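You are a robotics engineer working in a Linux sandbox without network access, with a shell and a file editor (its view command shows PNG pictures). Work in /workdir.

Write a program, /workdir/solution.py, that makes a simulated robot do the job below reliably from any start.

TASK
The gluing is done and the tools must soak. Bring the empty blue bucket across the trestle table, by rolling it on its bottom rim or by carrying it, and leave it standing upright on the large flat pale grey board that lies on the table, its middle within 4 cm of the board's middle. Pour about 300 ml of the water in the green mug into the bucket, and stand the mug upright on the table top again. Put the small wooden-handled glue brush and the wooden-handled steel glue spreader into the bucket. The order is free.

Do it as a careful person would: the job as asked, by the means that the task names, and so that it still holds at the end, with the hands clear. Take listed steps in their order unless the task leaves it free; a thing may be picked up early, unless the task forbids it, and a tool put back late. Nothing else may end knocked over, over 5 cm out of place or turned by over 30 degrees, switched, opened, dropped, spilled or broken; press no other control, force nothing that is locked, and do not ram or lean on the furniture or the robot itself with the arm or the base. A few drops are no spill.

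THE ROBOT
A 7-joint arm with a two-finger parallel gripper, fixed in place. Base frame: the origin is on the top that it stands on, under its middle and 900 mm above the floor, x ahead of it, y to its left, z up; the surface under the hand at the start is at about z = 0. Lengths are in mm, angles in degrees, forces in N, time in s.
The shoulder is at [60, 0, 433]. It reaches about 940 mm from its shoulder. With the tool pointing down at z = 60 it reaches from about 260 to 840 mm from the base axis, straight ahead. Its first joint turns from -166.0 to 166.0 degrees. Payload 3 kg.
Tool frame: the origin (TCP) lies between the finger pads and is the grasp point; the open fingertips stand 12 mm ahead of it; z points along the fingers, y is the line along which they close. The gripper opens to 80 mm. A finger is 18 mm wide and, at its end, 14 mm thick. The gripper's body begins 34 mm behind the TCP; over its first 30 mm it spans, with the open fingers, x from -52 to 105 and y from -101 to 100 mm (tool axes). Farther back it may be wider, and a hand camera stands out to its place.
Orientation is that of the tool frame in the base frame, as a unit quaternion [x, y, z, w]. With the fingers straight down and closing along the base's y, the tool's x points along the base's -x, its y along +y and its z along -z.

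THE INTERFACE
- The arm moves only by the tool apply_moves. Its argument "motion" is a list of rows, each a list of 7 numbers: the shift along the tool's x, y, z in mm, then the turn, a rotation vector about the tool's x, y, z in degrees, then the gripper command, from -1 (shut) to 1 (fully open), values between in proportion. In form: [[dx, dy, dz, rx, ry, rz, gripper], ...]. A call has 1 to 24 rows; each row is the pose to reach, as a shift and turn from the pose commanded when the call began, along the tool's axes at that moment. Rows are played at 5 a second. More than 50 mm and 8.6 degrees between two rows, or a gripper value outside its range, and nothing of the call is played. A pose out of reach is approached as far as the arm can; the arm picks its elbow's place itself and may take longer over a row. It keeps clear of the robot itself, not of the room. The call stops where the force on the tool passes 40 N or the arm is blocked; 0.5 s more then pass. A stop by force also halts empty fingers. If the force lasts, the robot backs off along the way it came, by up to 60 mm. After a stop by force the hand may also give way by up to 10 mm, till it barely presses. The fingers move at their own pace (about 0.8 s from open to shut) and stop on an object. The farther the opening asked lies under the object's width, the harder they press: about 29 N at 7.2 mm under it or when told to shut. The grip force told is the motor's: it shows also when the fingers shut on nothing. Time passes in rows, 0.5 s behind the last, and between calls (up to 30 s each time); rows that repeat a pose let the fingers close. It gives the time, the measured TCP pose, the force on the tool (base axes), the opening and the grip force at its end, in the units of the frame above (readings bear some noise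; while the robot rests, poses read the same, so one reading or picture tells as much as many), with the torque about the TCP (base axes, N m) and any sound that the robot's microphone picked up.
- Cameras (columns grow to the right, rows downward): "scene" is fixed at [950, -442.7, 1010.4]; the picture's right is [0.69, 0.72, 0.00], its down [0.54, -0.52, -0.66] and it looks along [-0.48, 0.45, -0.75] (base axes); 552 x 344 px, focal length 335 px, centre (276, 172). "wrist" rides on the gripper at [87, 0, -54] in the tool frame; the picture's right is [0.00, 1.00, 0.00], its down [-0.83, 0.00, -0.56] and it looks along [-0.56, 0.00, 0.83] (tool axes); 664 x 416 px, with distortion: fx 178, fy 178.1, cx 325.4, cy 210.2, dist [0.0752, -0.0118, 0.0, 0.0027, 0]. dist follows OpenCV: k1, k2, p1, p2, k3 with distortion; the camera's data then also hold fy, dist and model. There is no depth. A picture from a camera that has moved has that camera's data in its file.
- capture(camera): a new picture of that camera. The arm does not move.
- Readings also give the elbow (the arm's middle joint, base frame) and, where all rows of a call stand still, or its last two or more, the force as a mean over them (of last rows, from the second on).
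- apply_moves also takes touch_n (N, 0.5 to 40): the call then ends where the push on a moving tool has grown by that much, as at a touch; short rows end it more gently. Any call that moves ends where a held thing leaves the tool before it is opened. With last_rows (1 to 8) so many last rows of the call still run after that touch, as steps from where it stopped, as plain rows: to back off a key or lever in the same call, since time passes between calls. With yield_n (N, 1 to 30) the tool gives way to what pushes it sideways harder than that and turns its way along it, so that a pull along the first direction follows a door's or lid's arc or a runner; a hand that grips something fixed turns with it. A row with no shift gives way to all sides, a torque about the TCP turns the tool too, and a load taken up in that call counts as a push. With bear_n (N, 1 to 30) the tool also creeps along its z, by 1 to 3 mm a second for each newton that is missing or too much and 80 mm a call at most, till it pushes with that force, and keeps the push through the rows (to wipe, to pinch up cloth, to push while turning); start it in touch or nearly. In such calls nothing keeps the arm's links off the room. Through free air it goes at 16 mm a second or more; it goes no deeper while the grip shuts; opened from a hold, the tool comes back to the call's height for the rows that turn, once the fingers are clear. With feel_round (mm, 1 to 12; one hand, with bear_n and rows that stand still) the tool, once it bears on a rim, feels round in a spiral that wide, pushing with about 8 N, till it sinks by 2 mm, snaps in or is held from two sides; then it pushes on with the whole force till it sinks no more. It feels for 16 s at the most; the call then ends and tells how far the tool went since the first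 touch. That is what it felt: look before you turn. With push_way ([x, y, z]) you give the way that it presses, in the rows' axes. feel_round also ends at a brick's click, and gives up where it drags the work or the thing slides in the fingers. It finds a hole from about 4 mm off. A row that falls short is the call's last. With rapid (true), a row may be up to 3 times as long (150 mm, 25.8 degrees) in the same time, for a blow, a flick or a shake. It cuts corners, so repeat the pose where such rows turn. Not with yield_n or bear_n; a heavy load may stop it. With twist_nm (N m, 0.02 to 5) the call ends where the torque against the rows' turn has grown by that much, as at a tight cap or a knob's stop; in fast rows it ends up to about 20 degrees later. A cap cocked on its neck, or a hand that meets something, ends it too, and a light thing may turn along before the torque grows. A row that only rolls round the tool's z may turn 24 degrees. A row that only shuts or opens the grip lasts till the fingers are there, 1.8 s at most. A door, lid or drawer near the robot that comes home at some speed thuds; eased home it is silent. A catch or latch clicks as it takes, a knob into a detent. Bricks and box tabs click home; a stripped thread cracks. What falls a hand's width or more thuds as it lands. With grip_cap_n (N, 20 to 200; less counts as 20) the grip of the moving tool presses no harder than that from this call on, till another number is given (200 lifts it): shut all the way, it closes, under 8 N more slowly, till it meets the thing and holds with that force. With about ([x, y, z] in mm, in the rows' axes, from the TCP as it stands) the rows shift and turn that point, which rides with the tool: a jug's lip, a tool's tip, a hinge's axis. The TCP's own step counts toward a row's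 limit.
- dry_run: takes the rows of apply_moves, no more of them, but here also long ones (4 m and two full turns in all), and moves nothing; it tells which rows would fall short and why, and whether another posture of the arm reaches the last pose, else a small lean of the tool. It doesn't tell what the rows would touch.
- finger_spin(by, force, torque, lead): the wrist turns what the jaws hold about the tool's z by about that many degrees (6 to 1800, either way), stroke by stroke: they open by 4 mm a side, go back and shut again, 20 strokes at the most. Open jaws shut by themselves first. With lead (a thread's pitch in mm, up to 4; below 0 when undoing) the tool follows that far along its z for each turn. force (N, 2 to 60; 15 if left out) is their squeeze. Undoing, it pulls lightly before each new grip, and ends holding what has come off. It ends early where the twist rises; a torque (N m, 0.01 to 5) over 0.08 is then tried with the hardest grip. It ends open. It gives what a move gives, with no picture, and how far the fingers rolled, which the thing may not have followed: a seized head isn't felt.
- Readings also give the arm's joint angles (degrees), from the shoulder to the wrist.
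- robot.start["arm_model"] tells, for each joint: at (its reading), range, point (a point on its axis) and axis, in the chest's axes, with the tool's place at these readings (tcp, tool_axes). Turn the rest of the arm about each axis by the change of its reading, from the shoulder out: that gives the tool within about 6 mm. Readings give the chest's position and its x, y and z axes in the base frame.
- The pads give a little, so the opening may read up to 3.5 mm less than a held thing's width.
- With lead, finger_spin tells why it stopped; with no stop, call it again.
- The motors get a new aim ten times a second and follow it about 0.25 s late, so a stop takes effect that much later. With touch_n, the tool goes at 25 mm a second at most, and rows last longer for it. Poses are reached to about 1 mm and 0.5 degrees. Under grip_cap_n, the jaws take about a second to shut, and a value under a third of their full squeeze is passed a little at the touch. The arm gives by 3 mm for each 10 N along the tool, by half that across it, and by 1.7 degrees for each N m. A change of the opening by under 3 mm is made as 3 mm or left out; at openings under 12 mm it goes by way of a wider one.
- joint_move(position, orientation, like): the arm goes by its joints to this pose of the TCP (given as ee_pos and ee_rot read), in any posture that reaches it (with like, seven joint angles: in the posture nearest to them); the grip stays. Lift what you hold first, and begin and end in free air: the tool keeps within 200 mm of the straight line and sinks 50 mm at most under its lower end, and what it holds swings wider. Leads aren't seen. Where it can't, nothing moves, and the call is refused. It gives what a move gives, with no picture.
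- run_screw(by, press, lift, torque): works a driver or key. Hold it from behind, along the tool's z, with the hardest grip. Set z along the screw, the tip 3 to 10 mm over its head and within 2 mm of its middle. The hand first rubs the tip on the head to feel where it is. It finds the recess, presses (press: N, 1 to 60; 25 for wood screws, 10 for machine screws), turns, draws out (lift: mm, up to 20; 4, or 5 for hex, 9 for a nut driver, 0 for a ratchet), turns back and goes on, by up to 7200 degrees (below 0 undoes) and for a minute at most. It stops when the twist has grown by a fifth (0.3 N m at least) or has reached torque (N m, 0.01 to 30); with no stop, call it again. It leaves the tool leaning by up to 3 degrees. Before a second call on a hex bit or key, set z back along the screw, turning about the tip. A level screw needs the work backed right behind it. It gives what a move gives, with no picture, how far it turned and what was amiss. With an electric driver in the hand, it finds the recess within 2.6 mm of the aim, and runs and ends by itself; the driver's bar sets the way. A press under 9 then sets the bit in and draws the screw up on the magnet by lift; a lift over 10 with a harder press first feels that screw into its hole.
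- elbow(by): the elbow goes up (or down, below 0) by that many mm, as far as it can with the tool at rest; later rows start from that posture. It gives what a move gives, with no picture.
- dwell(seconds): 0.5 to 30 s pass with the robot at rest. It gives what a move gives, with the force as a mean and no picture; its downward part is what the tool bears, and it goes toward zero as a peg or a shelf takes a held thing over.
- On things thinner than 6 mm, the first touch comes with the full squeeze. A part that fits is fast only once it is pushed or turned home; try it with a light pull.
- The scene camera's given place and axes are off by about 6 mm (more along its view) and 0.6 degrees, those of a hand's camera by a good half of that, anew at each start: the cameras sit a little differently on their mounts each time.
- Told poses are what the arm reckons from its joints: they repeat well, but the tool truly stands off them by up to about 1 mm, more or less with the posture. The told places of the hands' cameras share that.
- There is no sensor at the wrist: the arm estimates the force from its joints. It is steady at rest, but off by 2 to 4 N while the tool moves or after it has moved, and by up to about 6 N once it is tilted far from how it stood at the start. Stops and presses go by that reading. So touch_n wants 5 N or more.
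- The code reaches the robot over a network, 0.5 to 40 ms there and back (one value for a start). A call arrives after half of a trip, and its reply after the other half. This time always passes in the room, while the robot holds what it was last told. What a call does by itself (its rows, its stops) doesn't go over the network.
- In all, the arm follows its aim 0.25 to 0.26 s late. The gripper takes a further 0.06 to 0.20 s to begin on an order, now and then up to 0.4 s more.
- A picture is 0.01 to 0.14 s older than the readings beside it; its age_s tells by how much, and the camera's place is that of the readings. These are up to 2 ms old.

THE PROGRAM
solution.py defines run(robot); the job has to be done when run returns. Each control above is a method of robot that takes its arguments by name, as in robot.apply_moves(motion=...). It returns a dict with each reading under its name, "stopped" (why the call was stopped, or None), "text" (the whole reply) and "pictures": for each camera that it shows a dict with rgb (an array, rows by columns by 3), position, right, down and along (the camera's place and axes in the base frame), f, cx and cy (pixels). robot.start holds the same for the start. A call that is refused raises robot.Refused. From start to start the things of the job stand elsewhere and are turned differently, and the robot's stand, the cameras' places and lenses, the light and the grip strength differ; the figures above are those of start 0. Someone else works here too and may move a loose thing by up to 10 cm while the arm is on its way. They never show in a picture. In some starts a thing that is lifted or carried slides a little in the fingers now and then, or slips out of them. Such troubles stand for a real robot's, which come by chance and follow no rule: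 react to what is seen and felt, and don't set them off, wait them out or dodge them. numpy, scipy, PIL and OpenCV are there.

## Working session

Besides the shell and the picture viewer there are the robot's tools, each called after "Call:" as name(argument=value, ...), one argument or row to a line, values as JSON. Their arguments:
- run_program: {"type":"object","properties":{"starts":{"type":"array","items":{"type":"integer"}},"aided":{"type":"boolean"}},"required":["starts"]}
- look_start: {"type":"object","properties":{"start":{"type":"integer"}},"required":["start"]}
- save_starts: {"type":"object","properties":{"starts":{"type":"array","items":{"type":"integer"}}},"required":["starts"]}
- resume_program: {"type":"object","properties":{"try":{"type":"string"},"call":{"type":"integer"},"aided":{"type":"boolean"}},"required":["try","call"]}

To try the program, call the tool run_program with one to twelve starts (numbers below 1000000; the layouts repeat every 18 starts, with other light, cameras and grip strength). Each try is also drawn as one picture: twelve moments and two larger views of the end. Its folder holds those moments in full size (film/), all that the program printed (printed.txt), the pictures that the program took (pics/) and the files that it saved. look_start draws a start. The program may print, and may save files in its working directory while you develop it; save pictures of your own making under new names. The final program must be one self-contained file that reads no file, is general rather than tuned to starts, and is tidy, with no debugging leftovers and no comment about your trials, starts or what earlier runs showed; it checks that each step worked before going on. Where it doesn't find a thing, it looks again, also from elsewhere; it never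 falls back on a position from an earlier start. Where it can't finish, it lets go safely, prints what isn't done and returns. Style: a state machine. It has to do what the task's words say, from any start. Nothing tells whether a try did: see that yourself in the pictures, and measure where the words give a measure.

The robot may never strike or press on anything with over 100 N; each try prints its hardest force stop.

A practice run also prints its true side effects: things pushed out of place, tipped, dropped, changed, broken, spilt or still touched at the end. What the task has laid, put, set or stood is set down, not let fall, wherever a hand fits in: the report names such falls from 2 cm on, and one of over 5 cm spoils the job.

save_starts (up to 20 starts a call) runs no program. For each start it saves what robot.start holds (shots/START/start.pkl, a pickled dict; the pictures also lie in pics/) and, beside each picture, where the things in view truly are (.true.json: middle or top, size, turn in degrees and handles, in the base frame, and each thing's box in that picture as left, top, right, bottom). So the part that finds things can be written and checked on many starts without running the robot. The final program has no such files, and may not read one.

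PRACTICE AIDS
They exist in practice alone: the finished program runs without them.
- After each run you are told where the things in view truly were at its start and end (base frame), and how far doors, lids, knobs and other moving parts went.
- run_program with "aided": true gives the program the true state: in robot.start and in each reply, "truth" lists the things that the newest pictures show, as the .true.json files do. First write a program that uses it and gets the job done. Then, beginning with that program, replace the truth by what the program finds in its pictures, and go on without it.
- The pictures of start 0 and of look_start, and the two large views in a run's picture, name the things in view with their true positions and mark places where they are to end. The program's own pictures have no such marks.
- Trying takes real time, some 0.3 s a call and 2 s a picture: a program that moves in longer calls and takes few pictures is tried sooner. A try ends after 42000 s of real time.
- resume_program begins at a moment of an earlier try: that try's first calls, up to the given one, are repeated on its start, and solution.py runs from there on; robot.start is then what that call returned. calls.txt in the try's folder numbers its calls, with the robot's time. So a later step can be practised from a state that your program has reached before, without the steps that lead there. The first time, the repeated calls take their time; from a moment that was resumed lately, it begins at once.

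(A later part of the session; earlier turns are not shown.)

```bash
cd /workdir && cat src/g_arm.py src/h_grips.py
```

```text
# ---------------------------------------------------------------- planning

Post = namedtuple("Post", "place radius height")
Option = namedtuple("Option", "poses bonus detail", defaults=(0.0, None))
Plan = namedtuple("Plan", "poses posture detail")
ROBOT_POSTS = [Post(np.array([-25.0, 40.0, 0.0]), 178, 102), Post(np.array([100.0, 170.0, 0.0]), 67, 102),
               Post(np.array([100.0, -90.0, 0.0]), 66, 102)]
HAND_BALLS = np.array([[0, y, z, 28] for y in (-78, -39, 0, 39, 78) for z in (-58, -85)]
                      + [[0, 0, -130, 52], [0, 0, -190, 55], [0, 0, -240, 52], [87, 0, -62, 30], [-32, 0, -75, 28]],
                      float)


def gap(places, post):
    """How far these places are from an upright cylinder."""
    return np.hypot(np.maximum(0, span(places - post.place) - post.radius), np.maximum(0, places[..., 2] - post.height))


class Planner:
    """The arm's geometry, worked on many postures at once, to choose among ways of doing a step."""
    EASY = np.array([0.0, 0.0, 0.0, 110.0, 0.0, 70.0, -45.0])
    PULL = np.array([0.1, 0.1, 1.0, 0.1, 0.3, 0.1, 0.05])
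    ELBOW_RANGE = (30.0, 177.0)  # with the margin that all joints keep: never stretched, nearly folded at most

    def __init__(self, start):
        model = start["arm_model"]
        chest = np.array(start["chest position"], float)
        self.at = np.array(model["at"], float)
        self.low, self.high = np.array(model["range"], float).T
        self.low[3], self.high[3] = self.ELBOW_RANGE
        self.point = np.array(model["point"], float) + chest
        self.axis = np.array([unit(axis) for axis in model["axis"]])
        self.tcp = np.array(model["tcp"], float) + chest
        self.tool = Rotation.from_matrix(np.array(model["tool_axes"], float).T).as_matrix()

    def forward(self, postures):
        """The TCP's places, the hand's axes, and each joint's point and axis."""
        angles = np.radians(postures - self.at)[..., None, None]
        rotation, shift = np.tile(np.eye(3), (len(postures), 1, 1)), np.zeros((len(postures), 3))
        points, axes = [], []
        for joint, (point, axis) in enumerate(zip(self.point, self.axis)):
            points.append(rotation @ point + shift)
            axes.append(rotation @ axis)
            skew, angle = np.cross(np.eye(3), axis), angles[:, joint]
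            rotation = rotation @ (np.eye(3) + np.sin(angle) * skew + (1 - np.cos(angle)) * (skew @ skew))
            shift = points[-1] - rotation @ point
        return rotation @ self.tcp + shift, rotation @ self.tool, np.stack(points, 1), np.stack(axes, 1)

    def solve(self, postures, places, turns, rounds, ease):
        """Postures near the given ones that reach the poses, and by how much they miss them."""
        for left in range(rounds, -1, -1):
            tcp, hand, points, axes = self.forward(postures)
            error = np.hstack([(places - tcp) / 300, Rotation.from_matrix(turns @ hand.transpose(0, 2, 1)).as_rotvec()])
            size = np.linalg.norm(error, axis=1)
            if not left:
                break
            error *= np.minimum(1, 0.4 / (size + 1e-9))[:, None]
            rates = np.concatenate([np.cross(axes, tcp[:, None] - points) / 300, axes], 2)
            jacobian = rates.transpose(0, 2, 1)
            inverse = rates @ np.linalg.inv(jacobian @ rates + 1e-3 * np.eye(6))
            wish = self.PULL * (self.EASY - postures)
            wish += 3 * (np.maximum(0, self.low + 25 - postures) - np.maximum(0, postures - self.high + 25))
            wish = np.radians(wish)[..., None] * ease * (left > 3)
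            step = wish + inverse @ (error[..., None] - jacobian @ wish)
            postures = np.clip(postures + np.degrees(step[..., 0]), self.low, self.high)
        return postures, size * 300

    def seeds(self, places, turns):
        """Elbow-up postures from which to solve for these poses."""
        postures = np.tile([0.0, 15.0, 0.0, 110.0, 0.0, 55.0, 0.0], (len(places), 1))
        postures[:, 0] = np.degrees(np.arctan2(places[:, 1], places[:, 0]))
        rest = self.forward(postures)[1].transpose(0, 2, 1) @ turns
        roll = np.degrees(np.arctan2(rest[:, 1, 0] - rest[:, 0, 1], rest[:, 0, 0] + rest[:, 1, 1]))
        middle = (self.low[6] + self.high[6]) / 2
        postures[:, 6] = np.clip(middle + wrap(roll - middle), self.low[6], self.high[6])
        return postures

    def clearance(self, postures, posts):
        """How far the forearm, the wrist and the hand keep from the posts."""
        tcp, hand, points, axes = self.forward(postures)
        elbow, wrist = points[:, 3], points[:, 4]
        arm = [elbow + (wrist - elbow) * part for part in (0, 0.25, 0.5, 0.75, 1)]
        arm += [wrist + axes[:, 5] * 70, wrist - axes[:, 5] * 70]
        balls = np.concatenate([np.stack(arm, 1), tcp[:, None] + HAND_BALLS[:, :3] @ hand.transpose(0, 2, 1)], 1)
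        radii = np.r_[80, 80, 80, 80, 65, 55, 55, HAND_BALLS[:, 3]]
        return np.min([(gap(balls, post) - radii).min(1) for post in posts], 0)

    def rank(self, options, posts):
        """Plans for those options whose poses the arm can follow with room to spare, the best first."""
        if not options:
            return []
        places, turns = (np.array([[pose[k] for pose in option.poses] for option in options]) for k in (0, 1))
        first, miss = self.solve(self.seeds(places[:, 0], turns[:, 0]), places[:, 0], turns[:, 0], 40, 0.1)
        postures, margin, clear = first, 25.0, 40.0
        for step in range(2 * places.shape[1] - 1):
            ends = [step // 2, (step + 1) // 2]
            between = Rotation.from_matrix(turns[:, ends].mean(1)).as_matrix()
            postures, missed = self.solve(postures, places[:, ends].mean(1), between, 8, 0.03)
            miss = np.maximum(miss, missed)
            margin = np.minimum(margin, np.minimum(postures - self.low, self.high - postures).min(1))
            clear = np.minimum(clear, self.clearance(postures, posts))
        score = margin + clear - 0.05 * np.abs(first[:, 4]) + [option.bonus for option in options]
        good = (miss < 2) & (margin > 7) & (clear > 12)
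        return [Plan(options[k].poses, first[k], options[k].detail) for k in np.argsort(-score) if good[k]]

    def choose(self, options, posts, aim):
        plans = self.rank(options, posts)
        if not plans:
            raise Setback(f"there is no safe way to {aim}")
        return plans[0]


# ---------------------------------------------------------------- moving

CAMERA = np.array([87.0, 0.0, -54.0])
TRAVEL_HEIGHT = 400.0


class Arm:
    """The robot's controls in terms of base-frame poses, with each move checked."""

    def __init__(self, robot, planner):
        self.robot, self.planner = robot, planner
        self.mount = None
        self.pose = self.posture = self.width = None
        self._note(robot.start)
        self.command = float(np.clip(self.width / 40 - 1, -1, 1))

    def _note(self, reply):
        self.pose = Pose(np.array(reply["ee_pos"], float), Rotation.from_quat(reply["ee_rot"]).as_matrix())
        self.posture, self.width = np.array(reply["joint angles"], float), reply["gripper_width"]
        return reply.get("stopped")

    def _play(self, poses, step, step_turn, **settings):
        """Move through the poses in rows of at most this size; gives the reason for a stop, if there was one."""
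        rows, last = [], self.pose
        for pose in poses:
            size = max(np.linalg.norm(pose.place - last.place) / step,
                       np.linalg.norm(turn_between(last.axes, pose.axes)) / step_turn)
            rows += straight(last, pose, max(1, int(np.ceil(size))))
            last = pose
        for first in range(0, len(rows), 24):
            motion = [[*(row.place - self.pose.place) @ self.pose.axes, *turn_between(self.pose.axes, row.axes),
                       self.command] for row in rows[first:first + 24]]
            stopped = self._note(self.robot.apply_moves(motion=np.array(motion).tolist(), **settings))
            if stopped:
                return stopped
            self._check_arrival(rows[first:first + 24][-1])
        return None

    def _check_arrival(self, pose):
        if (np.linalg.norm(pose.place - self.pose.place) > 15
                or np.linalg.norm(turn_between(self.pose.axes, pose.axes)) > 7):
            raise Setback("the arm fell short of its aim")

    def move(self, *poses, step=30.0, step_turn=6.0):
        stopped = self._play(poses, step, step_turn)
        if stopped:
            raise Setback(stopped)

    def feel(self, pose, force, step=5.0):
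        """Move gently toward the pose until something pushes back with this force; gives the way left to go."""
        stopped = self._play([pose], step, 2.0, touch_n=force)
        if stopped and "as was asked" not in stopped:
            raise Setback(stopped)
        return float(np.linalg.norm(pose.place - self.pose.place)) if stopped else 0.0

    def reach(self, pose, within):
        """Feel the way to a pose that should be free."""
        if self.feel(pose, 8) > within and self.feel(pose, 8) > within:
            raise Setback("something is in the hand's way")

    def rise(self, height=TRAVEL_HEIGHT):
        place = self.pose.place
        if place[2] < height - 10:
            upright_to = height if span(place) > 430 else 160
            self.move(raised(self.pose, np.clip(upright_to - place[2], 5, 80)), overhead(self.pose, height))

    def _by_joints(self, pose, posture, halvings):
        """Go to the pose by the joints; a way that the robot refuses is tried in two halves."""
        try:
            stopped = self._note(self.robot.joint_move(
                position=pose.place.tolist(), orientation=Rotation.from_matrix(pose.axes).as_quat().tolist(),
                like=posture.tolist()))
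        except self.robot.Refused as refusal:
            if not halvings:
                raise Setback(f"the arm finds no way: {refusal}") from refusal
            halfway = (self.posture + posture) / 2
            place, axes = (part[0] for part in self.planner.forward(halfway[None])[:2])
            height = max(place[2], (self.pose.place[2] + pose.place[2]) / 2)
            self._by_joints(Pose(at_height(place, height), axes), halfway, halvings - 1)
            self._by_joints(pose, posture, halvings - 1)
        else:
            if stopped:
                raise Setback(stopped)
            self._check_arrival(pose)

    def fly(self, plan, height=TRAVEL_HEIGHT):
        """Go up, and over the things to the plan's first pose."""
        self.rise(height)
        self._by_joints(plan.poses[0], plan.posture, 2)

    def jaws(self, opening):
        self.command = opening / 40 - 1
        self._note(self.robot.apply_moves(motion=[[0, 0, 0, 0, 0, 0, self.command]] * (3 if opening else 5)))

    def wait(self, seconds):
        self._note(self.robot.dwell(seconds=seconds))

    def look(self):
        view = View(self.robot.capture(camera="wrist")["pictures"]["wrist"], self.pose, self.width)
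        return view if self.mount is None else view.mounted(self.mount)

    def look_from_afar(self):
        return View(self.robot.capture(camera="scene")["pictures"]["scene"])


def camera_at(place, yaw, lean):
    """The hand's pose that puts its camera at this place."""
    axes = pointing(yaw, lean)
    return Pose(place - axes @ CAMERA, axes)


# ---------------------------------------------------------------- grips and poses

WallPinch = namedtuple("WallPinch", "radius depth lean")
PINCH = {BUCKET: WallPinch(117.4, 13.0, 6.0), MUG: WallPinch(46.7, 26.0, 3.5)}
OPENING = {BUCKET: 50.0, MUG: 36.0, BRUSH: 46.0, SPREADER: 46.0}
WIDTHS = {BUCKET: (1.0, 16.0), MUG: (1.0, 9.0), BRUSH: (14.0, 34.0), SPREADER: (24.0, 34.0)}
END_LEAN = 36.0  # the farthest that the hand can lean back over a handle's end without touching the table
TOOL_HEIGHT = 500.0  # from here on a hanging tool clears the bucket
FINGERTIPS = np.array([[x, y, 12.0] for x in (-9, 9) for y in (-37, 37)])
HAND_CORNERS = np.array([[x, side * y, -34.0] for x, y in ((-52, 30), (-22, 101), (22, 101), (105, 25))
                         for side in (-1, 0, 1)])
ToolGrip = namedtuple("ToolGrip", "station flip lean roll")


def wall_pinch(thing, foot, angle, side):
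    """The hand pinching a round thing's wall at this bearing from its axis, with the fingers along its taper."""
    radius, depth, lean = PINCH[thing]
    return Pose(foot + heading(angle) * radius + UP * (thing.height - depth),
                turn(heading(angle + 90), lean) @ pointing(angle + side))


def pouring(bucket, way, side, tilt):
    """The hand's pose that tilts the mug toward this bearing, with its lip over the bucket's middle."""
    rise = 25 + MUG.height * np.cos(np.radians(tilt)) + 45 * max(0.0, 1 - tilt / 30)
    lip = bucket + heading(way) * 10 + UP * (BUCKET.height + rise)
    upright = wall_pinch(MUG, -heading(way) * MUG.top_radius - UP * MUG.height, way + 180, side)
    tipped = turn(heading(way + 90), tilt)
    return Pose(lip + tipped @ upright.place, tipped @ upright.axes)


def tilt_that_leaves(water):
    """The mug's tilt at which it holds just this much."""
    tilts = np.arange(86.0, 0.0, -1.0)
    return float(np.interp(water, [water_held(MUG.height, tilt) for tilt in tilts], tilts))


def end_grip(tool):
    return ToolGrip(tool.end_station, 0, -END_LEAN, 0)


def tool_pinch(lying, grip):
    """The hand astride a lying tool, with its fingertips just over the table."""
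    axes = turn(heading(lying.yaw), grip.roll) @ pointing(lying.yaw + grip.flip, grip.lean)
    height = 2 - (FINGERTIPS @ axes[2]).min()
    return Pose(at_height(lying.middle + heading(lying.yaw) * grip.station, height), axes)


def hand_room(clutter, pose, under):
    """How far the parts of the hand that are lower than this keep from what lies on the table."""
    parts = pose.place + np.vstack([FINGERTIPS, HAND_CORNERS]) @ pose.axes.T
    return float(clutter.room(parts[parts[:, 2] < under]).min())


def approach(pose):
    top = overhead(pose, TOOL_HEIGHT)
    return [top, *straight(top, raised(pose, 130), 2), pose]


def laying(tool, lying, grip):
    """The hand's way down on an arc round the tool's far end, which lays the tool flat even if it hangs down."""
    pose = tool_pinch(lying, grip)
    far_end = -heading(lying.yaw) * np.sign(grip.station) * (tool.length / 2 + abs(grip.station))
    arc = [Pose(pose.place + far_end * (1 - np.cos(angle)) + UP * span(far_end) * np.sin(angle), pose.axes)
           for angle in np.radians(np.arange(90, -1, -15))]
    return [overhead(arc[0], TOOL_HEIGHT), *arc]


def lowering(bucket, yaw, tip, slant):
    """The hand centred in the bucket with the tool's tip on its floor, the tool leaning slightly toward yaw."""
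    lean = slant - 5
    axes = pointing(yaw, lean)
    return Pose(bucket + heading(yaw) * 62 * np.sin(np.radians(lean)) + UP * (3 - (axes @ tip)[2]), axes)
```

```bash
cd /workdir && cat src/i_job.py
```

```text
# ---------------------------------------------------------------- the job

POUR = 300.0
Held = namedtuple("Held", "thing plan grip view")


class Job:
    """A state machine: each state is a method that does one step, checks it and returns the next state."""

    def __init__(self, robot):
        self.refused = robot.Refused
        self.planner = Planner(robot.start)
        self.arm = Arm(robot, self.planner)
        self.views, self.clutter = [], None
        self.bucket = self.board = self.mug = self.mug_handle = self.jar = None
        self.bucket_home = self.bucket_placed = self.table = None
        self.footprints, self.pinched_at = [np.zeros(3)], []
        self.first_water = self.water = self.last_tilt = None
        self.clinging = 27.0
        self.lying, self.ferried, self.soaking = {}, set(), set()
        self.last_tool, self.wood, self.entries, self.blocked = None, 0, [], []
        self.held, self.opening, self.way_out = None, 80.0, []
        self.visits = Counter()

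    def run(self):
        state = self.survey
        while state is not None:
            self.visits[state.__name__] += 1
            try:
                state = state()
            except (Setback, self.refused) as trouble:
                print(f"Setback in {state.__name__}: {trouble}")
                self.visits["setbacks"] += 1
                state = self.recover
            if state is not None and (self.visits["setbacks"] > 11 or self.visits[state.__name__] > 24):
                state = self.give_up

    # ---- what is known

    def posts(self, without=None):
        posts = list(ROBOT_POSTS)
        if self.bucket is not None and without is not BUCKET:
            posts.append(Post(self.bucket, BUCKET.top_radius, self.bucket[2] + BUCKET.height))
        if self.mug is not None and without is not MUG:
            posts.append(Post(self.mug, 53, MUG.height))
            handle = (self.mug, 95) if self.mug_handle is None else (self.mug + heading(self.mug_handle) * 70, 25)
            posts.append(Post(*handle, 108))
        if self.jar is not None:
            posts.append(Post(self.jar, 85, JAR.height))
        return posts

    def poured(self):
        return 0.0 if self.first_water is None else self.first_water - self.water

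    def needs_water(self):
        return self.first_water is None or (self.poured() < POUR - 30 and self.water > 30)

    def tools_left(self):
        return [tool for tool in (BRUSH, SPREADER) if tool not in self.soaking]

    def next_step(self):
        if self.bucket_placed is None:
            return self.grip_bucket
        if self.needs_water():
            return self.inspect_mug
        return self.grip_tool if self.tools_left() else self.finish

    def on_table(self, places):
        """How far these places lie inside the area spanned by things that stood on the table."""
        return -(places[..., :2] @ self.table[:, :2].T + self.table[:, 2]).max(-1)

    def free_places(self, room):
        places = Grid(*WORK_AREA, 30).points.reshape(-1, 3)
        return places[(self.clutter.room(places) > room) & (self.on_table(places) > 55)
                      & (board_gap(self.board, places) > 90) & (span(places) > 300) & (span(places) < 680)]

    # ---- looking

    def go_and_look(self, poses, aim, height=TRAVEL_HEIGHT):
        self.arm.fly(self.planner.choose([Option([pose]) for pose in poses], self.posts(), aim), height)
        return self.arm.look()

    def sweep(self, radius, height, bearings):
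        """Pictures of the table from these bearings, taken from the nearer end on."""
        bearings = sorted(np.clip(bearings, -100, 98), reverse=bearing(self.arm.pose.place) > np.mean(bearings))
        return [self.go_and_look([camera_at(at_height(heading(angle) * radius, height), angle, -17)], "look round")
                for angle in bearings]

    def search(self, find, name):
        """What the finder makes of the latest pictures, or else of new ones from other places."""
        found = find(self.views)
        for radius, height in ((600, 520), (380, 700)):
            if found is None:
                found = find(self.sweep(radius, height, range(-75, 100, 34)))
        if found is None:
            raise Setback(f"the {name} is nowhere to be seen")
        return found

    def rim_of(self, thing, view, foot):
        seen = find_round([view], thing)
        rim = None if seen is None or span(seen - foot) > 45 else trace_rim(view, thing, at_height(seen, foot[2]))
        if rim is None:
            raise Setback(f"the {thing.name} no longer stands where it was")
        return rim

    # ---- gripping and letting go

    def open_to(self, opening):
        self.opening = opening
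        self.arm.jaws(opening)

    def close_on(self, thing, plan, grip):
        self.arm.reach(grip, 4)
        self.arm.jaws(0)
        least, most = WIDTHS[thing]
        if not least < self.arm.width < most:
            raise Setback(f"the fingers missed the {thing.name}")
        self.held = Held(thing, plan, grip, self.arm.look())

    def pinch_wall(self, thing, foot, plan):
        near, grip = plan.poses[1:3]
        self.arm.fly(plan)
        self.open_to(OPENING[thing])
        self.arm.move(near, step=20)
        if not stands_at(self.arm.look(), thing, foot, 10):
            raise Setback(f"the {thing.name} no longer stands where it was")
        self.close_on(thing, plan, grip)

    def check_hold(self, least):
        """Make sure that the round thing in the hand still looks as when it was gripped; gives the picture."""
        thing, view = self.held.thing, self.arm.look()
        same = likeness(self.held.view, view, thing)
        if self.arm.width < WIDTHS[thing][0] or same < 0.3:
            raise Setback(f"the {thing.name} isn't in the hand")
        if same < least:
            raise Setback(f"the {thing.name} has slid in the fingers")
        return view

    def set_down(self, pose, highest=50.0):
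        """Lower what the hand holds until the table bears it, open the fingers and draw them out."""
        thing = self.held.thing
        beyond, force = (10, 12 if thing is BUCKET else 9) if thing in PINCH else (1.5, 8)
        if self.arm.pose.place[2] > pose.place[2] + 70:
            self.arm.move(raised(pose, 65), step=15, step_turn=3)
        end = raised(pose, -beyond)
        if all(self.arm.feel(end, force, step=3) > beyond + most for most in (8, highest)):
            raise Setback(f"something is under the {thing.name}")
        self.held = None
        self.arm.jaws(self.opening)
        self.arm.move(raised(self.arm.pose, 70), step=15)

    def lay_down(self, plan):
        self.arm.fly(plan, TOOL_HEIGHT)
        self.arm.move(plan.poses[1])
        self.arm.move(*plan.poses[2:-1], step=12)
        self.set_down(plan.poses[-1], highest=np.inf)

    def put_back(self):
        thing, plan, grip, _ = self.held
        here = self.arm.pose
        if thing in PINCH and span(here.place - grip.place) > 30:
            height = max(here.place[2], plan.poses[4].place[2])
            yaw = bearing(here.axes[:, 0]) - bearing(grip.axes[:, 0])
            level = Pose(at_height(here.place, height), turn(UP, yaw) @ grip.axes)
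            self.arm.move(level, *swing(level, overhead(grip, height), 12), step=15, step_turn=2)
        elif thing not in PINCH:
            plans = self.plan_laying(thing, plan.detail)
            if plans:
                return self.lay_down(plans[0])
            self.arm.fly(plan, TOOL_HEIGHT)
            self.arm.move(raised(grip, 200))
            self.arm.feel(raised(grip, 60), 8)
        return self.set_down(grip, highest=np.inf)

    def back_out(self):
        """Leave the bucket, if the hand is in it."""
        way, self.way_out = self.way_out, []
        self.arm.move(*way, step=12)

    def let_go(self):
        """Put back what is still in the hand, open the fingers and go up."""
        self.back_out()
        if self.held is not None and self.arm.width > WIDTHS[self.held.thing][0] / 2:
            self.put_back()
        self.held = None
        self.arm.jaws(self.opening)
        self.arm.rise()

    # ---- states: finding things

    def survey(self):
        self.arm.rise()
        self.open_to(80)
        self.views = self.sweep(500, 620, (-45, 10, 65))
        self.clutter = Clutter(self.views)
        self.bucket = self.search(lambda views: find_round(views, BUCKET), BUCKET.name)
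        self.mug = self.search(lambda views: find_round(views, MUG), MUG.name)
        self.mug_handle = handle_bearing(self.views, self.mug)
        jar = find_round(self.views + [self.arm.look_from_afar()], JAR)
        self.jar = self.jar if jar is None else jar
        if self.board is None:
            self.board = self.search(find_board, "board")
            self.bucket_home = self.bucket
        return self.inspect_bucket

    def inspect_bucket(self):
        foot = at_height(self.bucket, BOARD_TOP if board_gap(self.board, self.bucket) < -40 else 0)

        def look(roll):
            return self.go_and_look([Pose(foot + UP * 420, pointing(bearing(foot) + roll))], "look into the bucket")

        views = [look(roll) for roll in ((-60, 45, 165) if self.arm.mount is None else (20,))]
        rims = [self.rim_of(BUCKET, view, foot) for view in views]
        if self.arm.mount is None:
            mount = fit_mount(views, [pixels for _, pixels in rims], rims[0][0])
            rims = [self.rim_of(BUCKET, view.mounted(mount), foot) for view in views]
            if max(span(rim - rims[0][0]) for rim, _ in rims) > 3:
                raise Setback("the bucket moved while it was being measured")
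            self.arm.mount = mount
            self.views = [view.mounted(mount) for view in self.views]
        self.bucket = at_height(rims[-1][0], foot[2])
        wood = wood_in_bucket(views[-1], self.bucket)
        if self.last_tool is not None and wood > self.wood + 60:
            self.soaking.add(self.last_tool)
        self.last_tool, self.wood = None, wood
        unmoved = self.bucket_placed is not None and span(self.bucket - self.bucket_placed) < 4
        return self.locate_tools if unmoved else self.inspect_board

    def inspect_board(self):
        middle = self.board.middle
        flanks = self.sweep(span(middle), 620, bearing(middle) + np.array([-36, 36]))
        seen = find_board(self.views + flanks, middle, 360)
        if seen is not None and (span(seen.middle - middle) > 20 or board_gap(seen, self.bucket) > 100):
            self.board = seen
        lenient = self.bucket_placed is not None or self.visits["carry_bucket"] > 2
        placed = span(self.bucket - self.board.middle) < (33 if lenient else 27)
        self.bucket_placed = self.bucket if placed else None
        return self.locate_tools

    def locate_tools(self):
        self.lying = find_tools(self.views, self.tools_left(), 0.45)
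        self.footprints += [self.board.middle, *(lying.middle for lying in self.lying.values()),
                            *(self.bucket_home + RING * BUCKET.foot_radius), *(self.mug + RING * MUG.foot_radius)]
        self.table = ConvexHull(np.array(self.footprints)[:, :2]).equations
        return self.next_step()

    # ---- states: the bucket

    def grip_bucket(self):
        start, goal, posts = self.bucket, self.board.middle, self.posts(without=BUCKET)
        nearest = min(posts, key=lambda post: gap(goal, post))
        goal = goal + heading(bearing(goal - nearest.place)) * np.clip(120 - gap(goal, nearest), 0, 16)
        way = np.array([pose.place for pose in swing(Pose(start, np.eye(3)), Pose(goal, np.eye(3)), 20)])
        near = [post.height for post in posts if span(way - post.place).min() < post.radius + 150]
        lift = 50 + max([25, *near]) * (span(goal - start) > 80)
        options = []
        for angle, side in product(range(0, 360, 20), (90, -90)):
            first, last = (wall_pinch(BUCKET, foot, bearing(foot) + angle, side) for foot in (start, goal))
            swung = np.array([foot + heading(bearing(foot) + angle) * 45 + UP * 90 for foot in (start, goal)])
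            room = min(gap(swung, post).min() for post in posts) - 110
            again = any(abs(wrap(bearing(start) + angle - earlier)) < 30 for earlier in self.pinched_at)
            poses = [overhead(first, TRAVEL_HEIGHT), raised(first, 49), first, raised(first, lift),
                     *swing(raised(first, lift), raised(last, lift), 6), last]
            options.append(Option(poses, 0.5 * min(room, 40) - 10 * again, bearing(start) + angle))
        plan = self.planner.choose(options, posts, "carry the bucket")
        self.pinched_at.append(plan.detail)
        self.pinch_wall(BUCKET, start, plan)
        return self.carry_bucket

    def carry_bucket(self):
        poses, grip = self.held.plan.poses, self.held.grip
        fit, foot = outline_fit(self.held.view, BUCKET, self.bucket)
        shifted = poses[-1].axes @ grip.axes.T @ (foot - self.bucket) * (fit > 0.85)
        above, end = (Pose(pose.place - shifted, pose.axes) for pose in poses[-2:])
        self.arm.move(raised(grip, 45), step=6)
        self.arm.move(poses[3], step=12)
        self.check_hold(0.7)
        self.arm.move(*poses[4:-2], above, step=20, step_turn=3)
        self.set_down(end)
        return self.survey

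    # ---- states: the water

    def inspect_mug(self):
        poses = [camera_at(at_height(self.mug, 275), yaw, lean) for yaw in range(0, 360, 30) for lean in (-34, -26)]
        plan = self.planner.choose([Option([overhead(pose, TRAVEL_HEIGHT), pose]) for pose in poses],
                                   self.posts(), "look into the mug")
        self.arm.fly(plan)
        self.open_to(80)
        far = self.arm.look()
        self.rim_of(MUG, far, self.mug)
        self.arm.move(plan.poses[1])
        near = self.arm.look()
        rim, pixels = self.rim_of(MUG, near, self.mug)
        self.mug = at_height(rim, 0)
        self.mug_handle = handle_bearing([far, near], self.mug)
        water = water_in_mug(near, rim, pixels)
        if water is None or self.mug_handle is None:
            raise Setback("the mug's water or handle can't be made out")
        self.water = water
        self.first_water = self.first_water or water
        if self.last_tilt is not None:
            self.clinging = float(np.clip(water - water_held(MUG.height, self.last_tilt), 0, 70))
        return self.grip_mug if self.needs_water() else self.survey

    def grip_mug(self):
        tilt = tilt_that_leaves(self.first_water - POUR - self.clinging)
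        options = []
        for angle, side, swivel in product(range(0, 360, 15), (90, -90), range(-90, 91, 30)):
            if 45 < abs(wrap(angle - self.mug_handle)) < 120:
                grip = wall_pinch(MUG, self.mug, angle, side)
                way = angle + 180 + bearing(self.bucket) - bearing(self.mug) + swivel
                over = pouring(self.bucket, way, side, 0)
                top = overhead(grip, over.place[2])
                poses = [top, raised(grip, 62), grip, raised(grip, 62), top, *swing(top, over, 5),
                         *(pouring(self.bucket, way, side, part * tilt) for part in (0.25, 0.5, 0.75, 1))]
                options.append(Option(poses, -0.03 * abs(swivel), (way, side, tilt)))
        self.pinch_wall(MUG, self.mug, self.planner.choose(options, self.posts(without=MUG), "pour"))
        return self.pour

    def pour(self):
        poses, (way, side, tilt) = self.held.plan.poses, self.held.plan.detail
        least = 0.9 if self.visits["pour"] < 4 else 0.8

        def tip(start, end, rate):
            tilts = np.linspace(start, end, int(np.ceil(abs(end - start) / rate * 5)) + 1)[1:]
            self.arm.move(*(pouring(self.bucket, way, side, angle) for angle in tilts))

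        self.arm.move(poses[3], step=5)
        self.check_hold(least)
        self.arm.move(*poses[4:10], step=15, step_turn=2)
        if not stands_at(self.check_hold(least), BUCKET, self.bucket, 20):
            raise Setback("the bucket no longer stands where it was")
        brim = max(0.0, tilt_that_leaves(self.water) - 8)
        tip(0, brim, 10)
        self.last_tilt = tilt
        tip(brim, tilt, 3)
        self.arm.wait(3)
        tip(tilt, 0, 10)
        self.arm.wait(2)
        return self.return_mug

    def return_mug(self):
        """Stand the mug where it was, or, if it was in the way of a tool, on a free place."""
        here, grip = self.arm.pose, self.held.grip
        handles = np.array([lying.middle + heading(lying.yaw) * 50 for lying in self.lying.values()]).reshape(-1, 3)

        def option(foot, swivel, bonus):
            turned = turn(UP, bearing(foot) - bearing(self.mug) + swivel)
            end = Pose(foot + turned @ (grip.place - self.mug), turned @ grip.axes)
            return Option([here, *swing(here, overhead(end, here.place[2]), 6), raised(end, 65), end], bonus, foot)

        plans = []
        if any(span(handles - self.mug) < 210):
            options = [option(foot, swivel, 0.15 * min(span(handles - foot).min(), 300)
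                              + 0.15 * min(span(foot - self.bucket_home), 280) - 0.03 * abs(swivel))
                       for foot in self.free_places(100) if span(foot) > 370 for swivel in (-40, 0, 40)]
            plans = self.planner.rank(options, self.posts(without=MUG))
        chosen = plans[0] if plans else option(self.mug, 0, 0)
        self.arm.move(*chosen.poses[1:-1], step=15, step_turn=2)
        self.set_down(chosen.poses[-1])
        self.mug, self.mug_handle = chosen.detail, None
        return self.inspect_mug

    # ---- states: the tools

    def plan_end_grip(self, tool, lying):
        pose = tool_pinch(lying, end_grip(tool))
        if tool not in self.ferried and hand_room(self.clutter, pose, 20) < 8:
            return []
        return self.planner.rank([Option(approach(pose), 0, end_grip(tool))], self.posts())

    def plan_any_grip(self, tool, lying):
        options = []
        for rank, flip, lean, roll in product(range(len(tool.stations)), (0, 180), range(-40, 20, 8), (0, -7, 7)):
            grip = ToolGrip(tool.stations[rank], flip, lean, roll)
            pose = tool_pinch(lying, grip)
            if pose.place[2] + (HAND_CORNERS @ pose.axes[2]).min() > 9:
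                bonus = 2 * min(hand_room(self.clutter, pose, 20), 10) - 4 * rank - 0.1 * abs(lean) - abs(roll)
                options.append(Option(approach(pose), bonus, grip))
        return next(([plan] for plan in self.planner.rank(options, self.posts())[:8]
                     if self.plan_laying(tool, plan.detail)), [])

    def plan_laying(self, tool, grip):
        """Ways to lay a tool held with this grip on a free place where it can then be gripped by its end."""
        options = []
        for middle, yaw in product(self.free_places(50), range(0, 360, 20)):
            line = middle + heading(yaw) * np.linspace(-100, 100, 7)[:, None]
            if self.on_table(line).min() > 0 and self.clutter.room(line).min() > 45:
                pose = tool_pinch(Lying(middle, yaw), end_grip(tool))
                room = min(self.clutter.room(line).min() - 30, hand_room(self.clutter, pose, 45))
                options.append(Option(approach(pose), 0.5 * min(room, 50) + 0.2 * min(self.on_table(line).min(), 60),
                                      Lying(middle, yaw)))
        regrips = self.planner.rank(sorted(options, key=lambda option: -option.bonus)[:900], self.posts())[:200]
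        return self.planner.rank([Option(laying(tool, regrip.detail, grip), -0.1 * rank, regrip.detail)
                                  for rank, regrip in enumerate(regrips)], self.posts())

    def grip_tool(self):
        left = self.tools_left()
        tool = next((tool for tool in left if tool in self.ferried), left[self.visits["setbacks"] // 3 % len(left)])
        if tool not in self.lying:
            self.lying[tool] = self.search(lambda views: find_tools(views, left, 0.5).get(tool), tool.name)
        lying = self.lying[tool]
        self.clutter.leave_out([(lying.middle + heading(lying.yaw) * station, 28) for station in range(-90, 101, 10)])
        plans = self.plan_end_grip(tool, lying) or self.plan_any_grip(tool, lying)
        if not plans:
            raise Setback(f"there is no safe way to pick up the {tool.name}")
        plan, grip = plans[0], plans[0].poses[-1]
        self.arm.fly(plan)
        self.open_to(OPENING[tool])
        for height in (130, 40):
            self.arm.move(raised(grip, height))
            seen = find_tools([self.arm.look()], left, 0.65, lying.middle, 200).get(tool)
            if seen is None or span(seen.middle - lying.middle) > 20 or abs(wrap(seen.yaw - lying.yaw)) > 10:
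                raise Setback(f"the {tool.name} no longer lies where it was")
            grip = tool_pinch(seen, plan.detail)
        self.arm.move(raised(grip, 30), step=12)
        self.close_on(tool, plan, grip)
        self.last_tool = tool
        self.arm.move(raised(grip, 130), step=12)
        if self.arm.width < WIDTHS[tool][0]:
            raise Setback(f"the {tool.name} isn't in the hand")
        return self.soak_tool if plan.detail == end_grip(tool) else self.ferry_tool

    def ferry_tool(self):
        """Lay a tool whose end couldn't be gripped on a place where it can."""
        self.ferried.add(self.held.thing)
        self.put_back()
        return self.survey

    def soak_tool(self):
        tool, foot = self.held.thing, self.bucket
        beside = [Pose(foot + heading(yaw + side) * 230 + UP * (TOOL_HEIGHT + 10), pointing(yaw, -8))
                  for yaw, side in product(range(0, 360, 30), (90, -90))]
        view = self.go_and_look(beside, "look at the bucket", TOOL_HEIGHT)
        if not stands_at(view, BUCKET, foot, 10):
            raise Setback("the bucket no longer stands where it was")
        fit, tip, slant = tool_in_hand(view, tool, 90 - END_LEAN)
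        if self.arm.width < WIDTHS[tool][0] or fit < 0.35 or not 10 < slant < 63 or np.linalg.norm(tip) < 160:
            raise Setback(f"the {tool.name} has slid in the fingers")
        options = []
        for yaw in range(0, 360, 10):
            low = lowering(foot, yaw, tip, slant)
            bonus = -sum(0.6 * abs(abs(wrap(yaw - other)) - 95) for other in self.entries)
            bonus -= 40 * sum(abs(wrap(yaw - other)) < 35 for other in self.blocked)
            top = Pose(at_height(low.place, TOOL_HEIGHT + 20), low.axes)
            options.append(Option([top, raised(low, 150), low], bonus, yaw))
        plan = self.planner.choose(options, self.posts(without=BUCKET), f"lower the {tool.name} into the bucket")
        self.arm.fly(plan, TOOL_HEIGHT)
        if np.linalg.norm(tool_in_hand(self.arm.look(), tool, 90 - END_LEAN)[1] - tip) > 25:
            return self.soak_tool
        self.way_out = plan.poses[:1]
        self.arm.move(plan.poses[1], step=15)
        end = raised(plan.poses[2], -20)
        leeway = 18 if len(self.blocked) < 3 else 35
        if all(self.arm.feel(end, 7) > 20 + most for most in (10, leeway)):
            self.blocked.append(plan.detail)
            self.back_out()
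            return self.soak_tool
        self.arm.move(raised(self.arm.pose, -1.5))
        self.held = None
        self.open_to(52)
        self.back_out()
        self.entries.append(plan.detail)
        self.ferried.discard(tool)
        return self.survey

    # ---- states: recovering and ending

    def recover(self):
        self.let_go()
        return self.survey

    def give_up(self):
        try:
            self.let_go()
        except (Setback, self.refused) as trouble:
            print(f"Couldn't clear the hand: {trouble}")
        return self.report()

    def finish(self):
        self.arm.rise(520)
        return self.report()

    def report(self):
        undone = [f"the {tool.name} isn't in the bucket" for tool in self.tools_left()]
        if abs(self.poured() - POUR) > 50:
            undone.insert(0, f"about {self.poured():.0f} ml were poured instead of {POUR:.0f}")
        if self.bucket_placed is None:
            undone.insert(0, "the bucket isn't on the board's middle")
        print("Not done: " + "; ".join(undone) if undone else
              f"Done: the bucket is {span(self.bucket - self.board.middle):.0f} mm from the board's middle "
              f"and holds about {self.poured():.0f} ml and both tools.")


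def run(robot):
    Job(robot).run()
```

```bash
cd /workdir && cat src/c_round.py src/d_mug.py src/e_board.py; cat dev/tail.py dev/lib.py dev/lg.sh
```

```text
# ---------------------------------------------------------------- round things

Round = namedtuple("Round", "name colour least height top_radius foot_radius coloured_from")
BUCKET = Round("bucket", "blue", 0.08, 250.0, 121.5, 100.0, 0.0)
MUG = Round("mug", "green", 0.15, 120.0, 49.6, 43.0, 0.0)
JAR = Round("jar", "yellow", 0.22, 208.0, 58.0, 58.0, 208.0)
WORK_AREA = (np.array([350.0, 0.0, 0.0]), 800)
RING = heading(np.arange(0, 360, 4))


def in_reach(points):
    """Which of these places lie in the sector that the arm works in."""
    return (span(points) > 200) & (span(points) < 1100) & (points[..., 0] > -0.4 * span(points))


def coloured(view, thing):
    """1 where the picture has the thing's colour (holes filled), 0 where it hasn't, NaN where it can't tell."""
    mask = ndimage.binary_fill_holes(ndimage.binary_dilation(getattr(view, thing.colour) > thing.least, iterations=4))
    mask = ndimage.binary_erosion(mask, iterations=4, border_value=1)
    hidden = view.hidden | (((view.blue > BUCKET.least) | (view.green > MUG.least)) & ~mask)
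    return np.where(hidden, np.nan, mask)


def find_round(views, thing):
    """Where an upright round thing stands: the place at which all of its level slices have its colour."""
    grid = Grid(*WORK_AREA, 5)
    masks = [coloured(view, thing) for view in views]

    def fill(height, radius):
        layers = np.array([view.sample(mask, grid.at(height)) for view, mask in zip(views, masks)])
        disc = grid.disc(radius)
        seen = correlate(np.isfinite(layers).sum(0), disc)
        return correlate(np.nansum(layers, 0), disc) / np.maximum(seen, 0.6 * disc.sum())

    fills = [fill(height, np.interp(height, (0, thing.height), (thing.foot_radius, thing.top_radius)))
             for height in np.linspace(thing.coloured_from, thing.height, 3)]
    stands_out = fill(thing.height, 1.7 * thing.top_radius) < 0.8
    score = np.mean(fills, 0) * (np.min(fills, 0) > 0.55) * stands_out * in_reach(grid.points)
    if score.max() < 0.75:
        return None
    labels = ndimage.label(score > score.max() - 0.015)[0]
    return grid.points[labels == labels[peak(score)]].mean(0)


def edge_pixels(view, image, middle, radius, width):
    """Pixels at which the image falls most steeply on lines that cross a level circle outward."""
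    radii = np.linspace(radius - width, radius + width, 61)
    points = middle + RING[:, None] * radii[:, None]
    values = view.sample(image, points)
    fall = -ndimage.gaussian_filter1d(values, min(4.0, 30 / width), axis=1, order=1, mode="nearest")
    whole = np.isfinite(fall).all(1)
    best = np.argmax(np.nan_to_num(fall), 1)
    strength = np.nan_to_num(fall).max(1)
    if whole.sum() < 10:
        return np.zeros((0, 2))
    keep = whole & (best > 1) & (best < len(radii) - 2) & (strength > 0.25 * np.median(strength[whole]))
    return view.project(points[np.arange(len(RING)), best][keep])


def circle_misses(view, pixels, middle, radius):
    return np.linalg.norm(view.on_plane(pixels, middle[2]) - middle, axis=1) - radius


def trace_rim(view, thing, foot):
    """The rim's middle and outer edge in a picture from above it, or None where no such rim shows near that foot."""
    middle = foot + UP * thing.height
    radius = thing.top_radius
    image = np.minimum(getattr(view, thing.colour), 2 * thing.least)
    for width in (0.25, 0.1, 0.06):
        pixels = edge_pixels(view, image, middle, radius, width * thing.top_radius)
        if len(pixels) < 35:
            return None
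        fit = least_squares(lambda x: circle_misses(view, pixels, at_height(x, middle[2]), x[2]),
                            [middle[0], middle[1], radius], loss="cauchy", f_scale=0.01 * thing.top_radius)
        middle, radius = at_height(fit.x, middle[2]), fit.x[2]
    fits = np.abs(fit.fun) < 0.03 * thing.top_radius
    if fits.sum() < 35 or abs(radius / thing.top_radius - 1) > 0.12:
        return None
    return middle, pixels[fits]


def fit_mount(views, rims, middle):
    """The hand camera's error on its mount and the bucket's middle, from its rim seen with the hand turned about."""
    spread = np.array([3.0, 3.0, 6.0, 0.35, 0.35, 0.35])

    def misses(x):
        rim = at_height(x[6:], middle[2])
        parts = [circle_misses(view.mounted(x[:6]), pixels, rim, BUCKET.top_radius)
                 for view, pixels in zip(views, rims)]
        return np.concatenate(parts + [x[:6] / spread * 2.0])

    return least_squares(misses, np.r_[np.zeros(6), middle[:2]], loss="soft_l1", f_scale=2.0).x[:6]


def outline_fit(view, thing, foot):
    """How well a picture fits the outline of the thing standing upright near this place, and where it then stands."""
    mask = coloured(view, thing)[::5, ::5]
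    labels, count = ndimage.label(mask == 1)
    areas = np.bincount(labels.ravel(), minlength=count + 2) * (np.arange(count + 2) > 0)
    known = np.isfinite(mask)
    patch = (areas[labels] > 0.15 * areas.max())[known]
    rays = view.rays(view.pixels[::5, ::5][known])
    heights = np.linspace(0, thing.height, 16)
    slices = [view.origin[:2] + rays[:, :2] * (foot[2] + height - view.origin[2]) / np.minimum(rays[:, 2:], -1e-3)
              for height in heights]
    radii = np.interp(heights, (0, thing.height), (thing.foot_radius, thing.top_radius))

    def overlap(feet):
        inside = np.any([span(hits - feet[:, None]) < radius for hits, radius in zip(slices, radii)], 0)
        return (inside & patch).sum(1) / np.maximum((inside | patch).sum(1), 1)

    fit, place = climb(overlap, foot[:2], (10, 10), 3)
    return fit, at_height(place, foot[2])


def stands_at(view, thing, foot, within):
    fit, place = outline_fit(view, thing, foot)
    return fit > 0.6 and span(place - foot) < within


def likeness(before, now, thing):
    """The share that a held thing's patches in two pictures of the hand's camera have in common."""
    first, second = (getattr(view, thing.colour) > thing.least for view in (before, now))
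    return (first & second).sum() / max((first | second).sum(), 1)

# ---------------------------------------------------------------- the mug and its water

MUG_FLOOR = 3.0


def mug_bore(height):
    """The mug's inner radius at this height over its foot."""
    return 46.6 - 0.057 * (MUG.height - height)


def water_held(level, tilt=0.0):
    """Millilitres under a water surface that meets the wall at this height on the side to which the mug tilts."""
    heights = np.linspace(MUG_FLOOR, level, 200)
    bore = mug_bore(heights)
    shore = np.clip((mug_bore(level) - (level - heights) / np.tan(np.radians(max(tilt, 1e-3)))) / bore, -1, 1)
    areas = bore ** 2 * (np.arccos(shore) - shore * np.sqrt(1 - shore ** 2))
    return float(areas.mean() * (level - MUG_FLOOR) / 1000)


def handle_bearing(views, foot):
    """The way in which the mug's handle points, or None."""
    points = foot + UP * 100 + RING[:, None] * np.array([62.0, 70.0, 78.0])[:, None]
    shown = np.hstack([view.sample(view.green, points) for view in views])
    share = (shown > MUG.least).sum(1) / np.maximum(np.isfinite(shown).sum(1), 3)
    share = ndimage.gaussian_filter1d(share, 1.5, mode="wrap")
    return bearing(RING[np.argmax(share)]) if share.max() > 0.3 else None


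def water_in_mug(view, rim, pixels):
    """Millilitres in the mug, from how much smaller the water's edge shows than the rim in a picture from above."""
    rim = least_squares(lambda x: circle_misses(view, pixels, x, MUG.top_radius), rim, loss="soft_l1", f_scale=0.5).x
    levels = np.arange(MUG_FLOOR, MUG.height - 10, 0.5)[:, None, None]
    middles = rim + UP * (levels - MUG.height)
    outside, inside = (view.sample(view.green, middles + RING * (mug_bore(levels) + gap)) for gap in (1.2, -1.2))
    contrast = ndimage.gaussian_filter1d(np.nan_to_num(outside - inside).mean(1), 2)
    return water_held(levels[np.argmax(contrast), 0, 0]) if contrast.max() > 0.04 else None


# ---------------------------------------------------------------- the board

BOARD_SIZE = (250.0, 360.0)
BOARD_TOP = 8.0
Board = namedtuple("Board", "middle yaw")


def pale_surface(view):
    """The picture's lightness where it shows something pale and plain in colour, NaN elsewhere."""
    other = (view.blue > BUCKET.least) | (view.green > MUG.least) | (view.warm > 0.25)
    other |= view.light < view.table_light - 0.9
    return np.where(ndimage.binary_dilation(other, iterations=2), np.nan, view.light)


def side_evidence(layers, length):
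    """For each cell, how much of a sharp edge of this length (in cells) shows along its column, and how much could."""
    piece = np.ones((length // 5, 1)) / (length // 5)
    edge = seen = 0
    for layer in layers:
        slope = np.gradient(layer, axis=1)
        slope -= (np.roll(slope, 3, 1) + np.roll(slope, -3, 1)) / 2
        known = correlate(np.isfinite(slope), piece) > 0.99
        step = ndimage.maximum_filter1d(np.abs(correlate(np.nan_to_num(slope), piece)), 3, axis=1)
        edge, seen = edge + known * step ** 2 / (step ** 2 + 0.012 ** 2), seen + known
    whole = np.ones((length - len(piece), 1)) / (length - len(piece))
    return correlate(edge, whole), correlate(seen, whole)


def find_board(views, middle=WORK_AREA[0], reach=WORK_AREA[1]):
    """The board's pose, or None: a rectangle of its size with edges all round and none inside."""
    grid = Grid(middle, reach, 4)
    flats = [view.sample(pale_surface(view), grid.at(BOARD_TOP / 2)) for view in views]
    size = len(grid.points)
    width, length = (int(round(side / grid.cell / 2)) for side in BOARD_SIZE)
    best, board = 0.48, None
    for yaw in range(0, 180, 2):
        warp = cv2.getRotationMatrix2D((size // 2, size // 2), yaw, 1.0)
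        layers = [cv2.warpAffine(flat, warp, (size, size), borderValue=np.nan) for flat in flats]
        long_edge, long_seen = side_evidence(layers, 2 * length)
        short_edge, short_seen = (part.T for part in side_evidence([layer.T for layer in layers], 2 * width))
        long_side, short_side = (long_edge + 0.1) / (long_seen + 0.3), (short_edge + 0.1) / (short_seen + 0.3)
        sides = [np.roll(long_side, width, 1), np.roll(long_side, -width, 1),
                 np.roll(short_side, length, 0), np.roll(short_side, -length, 0)]
        inner = np.maximum(ndimage.maximum_filter1d(long_side, 2 * width - 12, axis=1),
                           ndimage.maximum_filter1d(short_side, 2 * length - 12, axis=0))
        score = np.prod(sides, 0) ** 0.25 - inner / 2
        if score.max() > best:
            row, column = peak(score)
            offset = turn(UP, yaw) @ np.array([column - size // 2, row - size // 2, 0.0]) * grid.cell
            best, board = score.max(), Board(at_height(middle + offset, BOARD_TOP), yaw)
    return board


def board_gap(board, places):
    """How far these places lie outside the board's edge."""
    outside = np.abs((places - board.middle) @ turn(UP, board.yaw))[..., :2] - np.array(BOARD_SIZE) / 2
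    return outside.max(-1)



# ======================= development tail (not part of the final program)
import json as _json, time as _time, traceback as _tb, pickle as _pk
np.set_printoptions(suppress=True, precision=1, linewidth=220)
_LOG = open("log.txt", "w")
_S = dict(t=0.0, truth={}, n=0, pic=0, poured=False)
def _log(*a):
    print(f"[{_S['t']:6.1f} c{_S['n']}]", *a, file=_LOG, flush=True)
def _f(x):
    if isinstance(x, (float, np.floating)): return f"{x:.2f}"
    if isinstance(x, np.ndarray): return str(x) if x.size < 10 else f"<{x.shape}>"
    if isinstance(x, Tool) or isinstance(x, Round): return x.name
    if isinstance(x, dict): return "{" + ", ".join(f"{_f(k)}: {_f(v)}" for k, v in x.items()) + "}"
    if isinstance(x, (tuple, list)): return "(" + ", ".join(_f(v) for v in x) + ")"
    if isinstance(x, View): return "view"
    return str(x)
class _Proxy:
    def __init__(self, r):
        self._r = r; self.start = r.start; self.Refused = r.Refused
        self._note(r.start)
    def _note(self, rep):
        _S['t'] = rep.get('time_s', _S['t'])
        for t in rep.get('truth') or []:
            _S['truth'][t['name']] = t
    def __getattr__(self, name):
        def call(**k):
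            _S['n'] += 1
            try:
                rep = getattr(self._r, name)(**k)
            except self.Refused as e:
                _log("  REFUSED", name, e); raise
            self._note(rep)
            if name == 'capture':
                _S['pic'] += 1
                tr = {t['name']: (np.array(t['centre']), t.get('yaw')) for t in rep.get('truth') or [] if 'centre' in t}
                _log("  capture", k, "pic", _S['pic'], _f({n: v for n, v in tr.items()}) if VERBOSE else "")
                _S['last'] = rep.get('truth')
            else:
                _S['rep'] = rep
                _log("  ", name, len(k.get('motion', [])), {a: b for a, b in k.items() if a == 'touch_n'}, "->", np.array(rep['ee_pos']),
                     "w", rep['gripper_width'], "F", np.array(rep['contact_force']), "q", np.round(rep['joint angles']).astype(int), rep.get('stopped') or "", rep.get('sound') or "")
            return rep
        return call
def _watch(name, show=lambda a: ""):
    fn = globals()[name]
    def wrapped(*a, **k):
        t0 = _time.process_time(); r = fn(*a, **k)
        _log(f"  {name}", show(a), "=>", _f(r), f"({_time.process_time() - t0:.1f}s)")
        return r
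    globals()[name] = wrapped
_SHOTS = []
_look = Arm.look
def _look2(self):
    v = _look(self)
    _SHOTS.append(dict(pic=_S['pic'], place=self.pose.place.tolist(), axes=self.pose.axes.tolist(), width=self.width, state=_S.get('state'),
                       mount=None if self.mount is None else self.mount.tolist(), truth=_S.get('last'), t=_S['t']))
    _json.dump(_SHOTS, open("shots.json", "w"))
    return v
Arm.look = _look2
for _n in ("find_round", "outline_fit"): _watch(_n, lambda a: a[1].name)
def _tr(name):
    t = _S['truth'].get(name)
    return "" if t is None else f"{name} true {t['centre']} yaw {t['yaw']} tilt {t.get('tilt')}"
_watch("likeness", lambda a: _tr({'bucket': 'washing bucket', 'mug': 'mug'}[a[2].name]))
for _n in ("find_board", "find_tools", "fit_mount", "handle_bearing", "water_in_mug", "wood_in_bucket"): _watch(_n)
_watch("tool_in_hand", lambda a: _tr(a[1].name))
_rank = Planner.rank
def _rank2(self, options, posts):
    t0 = _time.process_time(); r = _rank(self, options, posts)
    _log("  rank", len(options), "->", len(r), (_f(r[0].detail) + " q " + str(np.round(r[0].posture))) if r else "", f"({_time.process_time() - t0:.1f}s)")
    return r
Planner.rank = _rank2
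def _state(name):
    fn = getattr(Job, name)
    def wrapped(self):
        _S['state'] = name
        _log("STATE", name)
        try:
            return fn(self)
        except Setback as e:
            _log("SETBACK", name, e); raise
        except Exception:
            _log("ERROR", _tb.format_exc()[-300:].replace("\n", " | ")); raise
    wrapped.__name__ = name
    setattr(Job, name, wrapped)
if NO_POUR:
    _pour, _pouring, _wim = Job.pour, pouring, water_in_mug
    def _pour2(self):
        global pouring
        pouring = lambda b, w, s, t: _pouring(b, w, s, min(t, 8))
        self.held = self.held._replace(plan=self.held.plan._replace(detail=self.held.plan.detail[:2] + (8,)))
        keep = self.water; self.water = 735
        try:
            r = _pour(self); _S['poured'] = True
            return r
        finally:
            pouring = _pouring; self.water = keep
    Job.pour = _pour2
    def water_in_mug(*a):
        r = _wim(*a)
        return r if r is None or not _S['poured'] else r - 300
for _n in STATES.split(): _state(_n)
_lay = Job.lay_down
def _lay2(self, plan):
    self.arm.look(); _log("  before laying", _tr(self.held.thing.name), self.arm.pose.place)
    return _lay(self, plan)
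Job.lay_down = _lay2
def run(robot):
    job = Job(_Proxy(robot))
    job.run()
    _log("END", _f(job.bucket), _f(job.board), "water", job.first_water, job.water, dict(job.visits))
import glob
exec(''.join(open(f).read() for f in sorted(glob.glob('/workdir/src/[a-z]_*.py'))))
from data import *
def V(x): return View(x['pic'],Pose(x['p'],x['R']),x['w'])
def tc(x,n):
    t=x['T'].get(n)
    if t is None: return None
    c=np.array(t['centre'],float)
    if n=='mug': c=c+heading(t['yaw'])*21.5
    return c
def RV(x,mount=None):
    v=View(load(x['file']),Pose(x['p'],x['R']),x['w'])
    m=mount if mount is not None else x['mount']
    return v if m is None else v.mounted(np.array(m))
#!/bin/bash
# lg.sh run from_call to_call [width]
grep -a '^\[' /workdir/runs/$1/log.txt | awk -v a=$2 -v b=$3 '{match($0,/c[0-9]+\]/); n=substr($0,RSTART+1,RLENGTH-2)+0; if(n>=a&&n<=b) print}' | grep -v " rank 1 " | sed -E 's/capture \{.camera.: .(\w+).\} (pic [0-9]+).*/\1 \2/; s/apply_moves/mv/; s/joint_move 0/jm/; s/\{\} //; s/stopped in row ([0-9]+): the force on the tool changed by as much as was asked.*/TOUCH row \1/; s/ +/ /g' | cut -c1-${4:-150}
```

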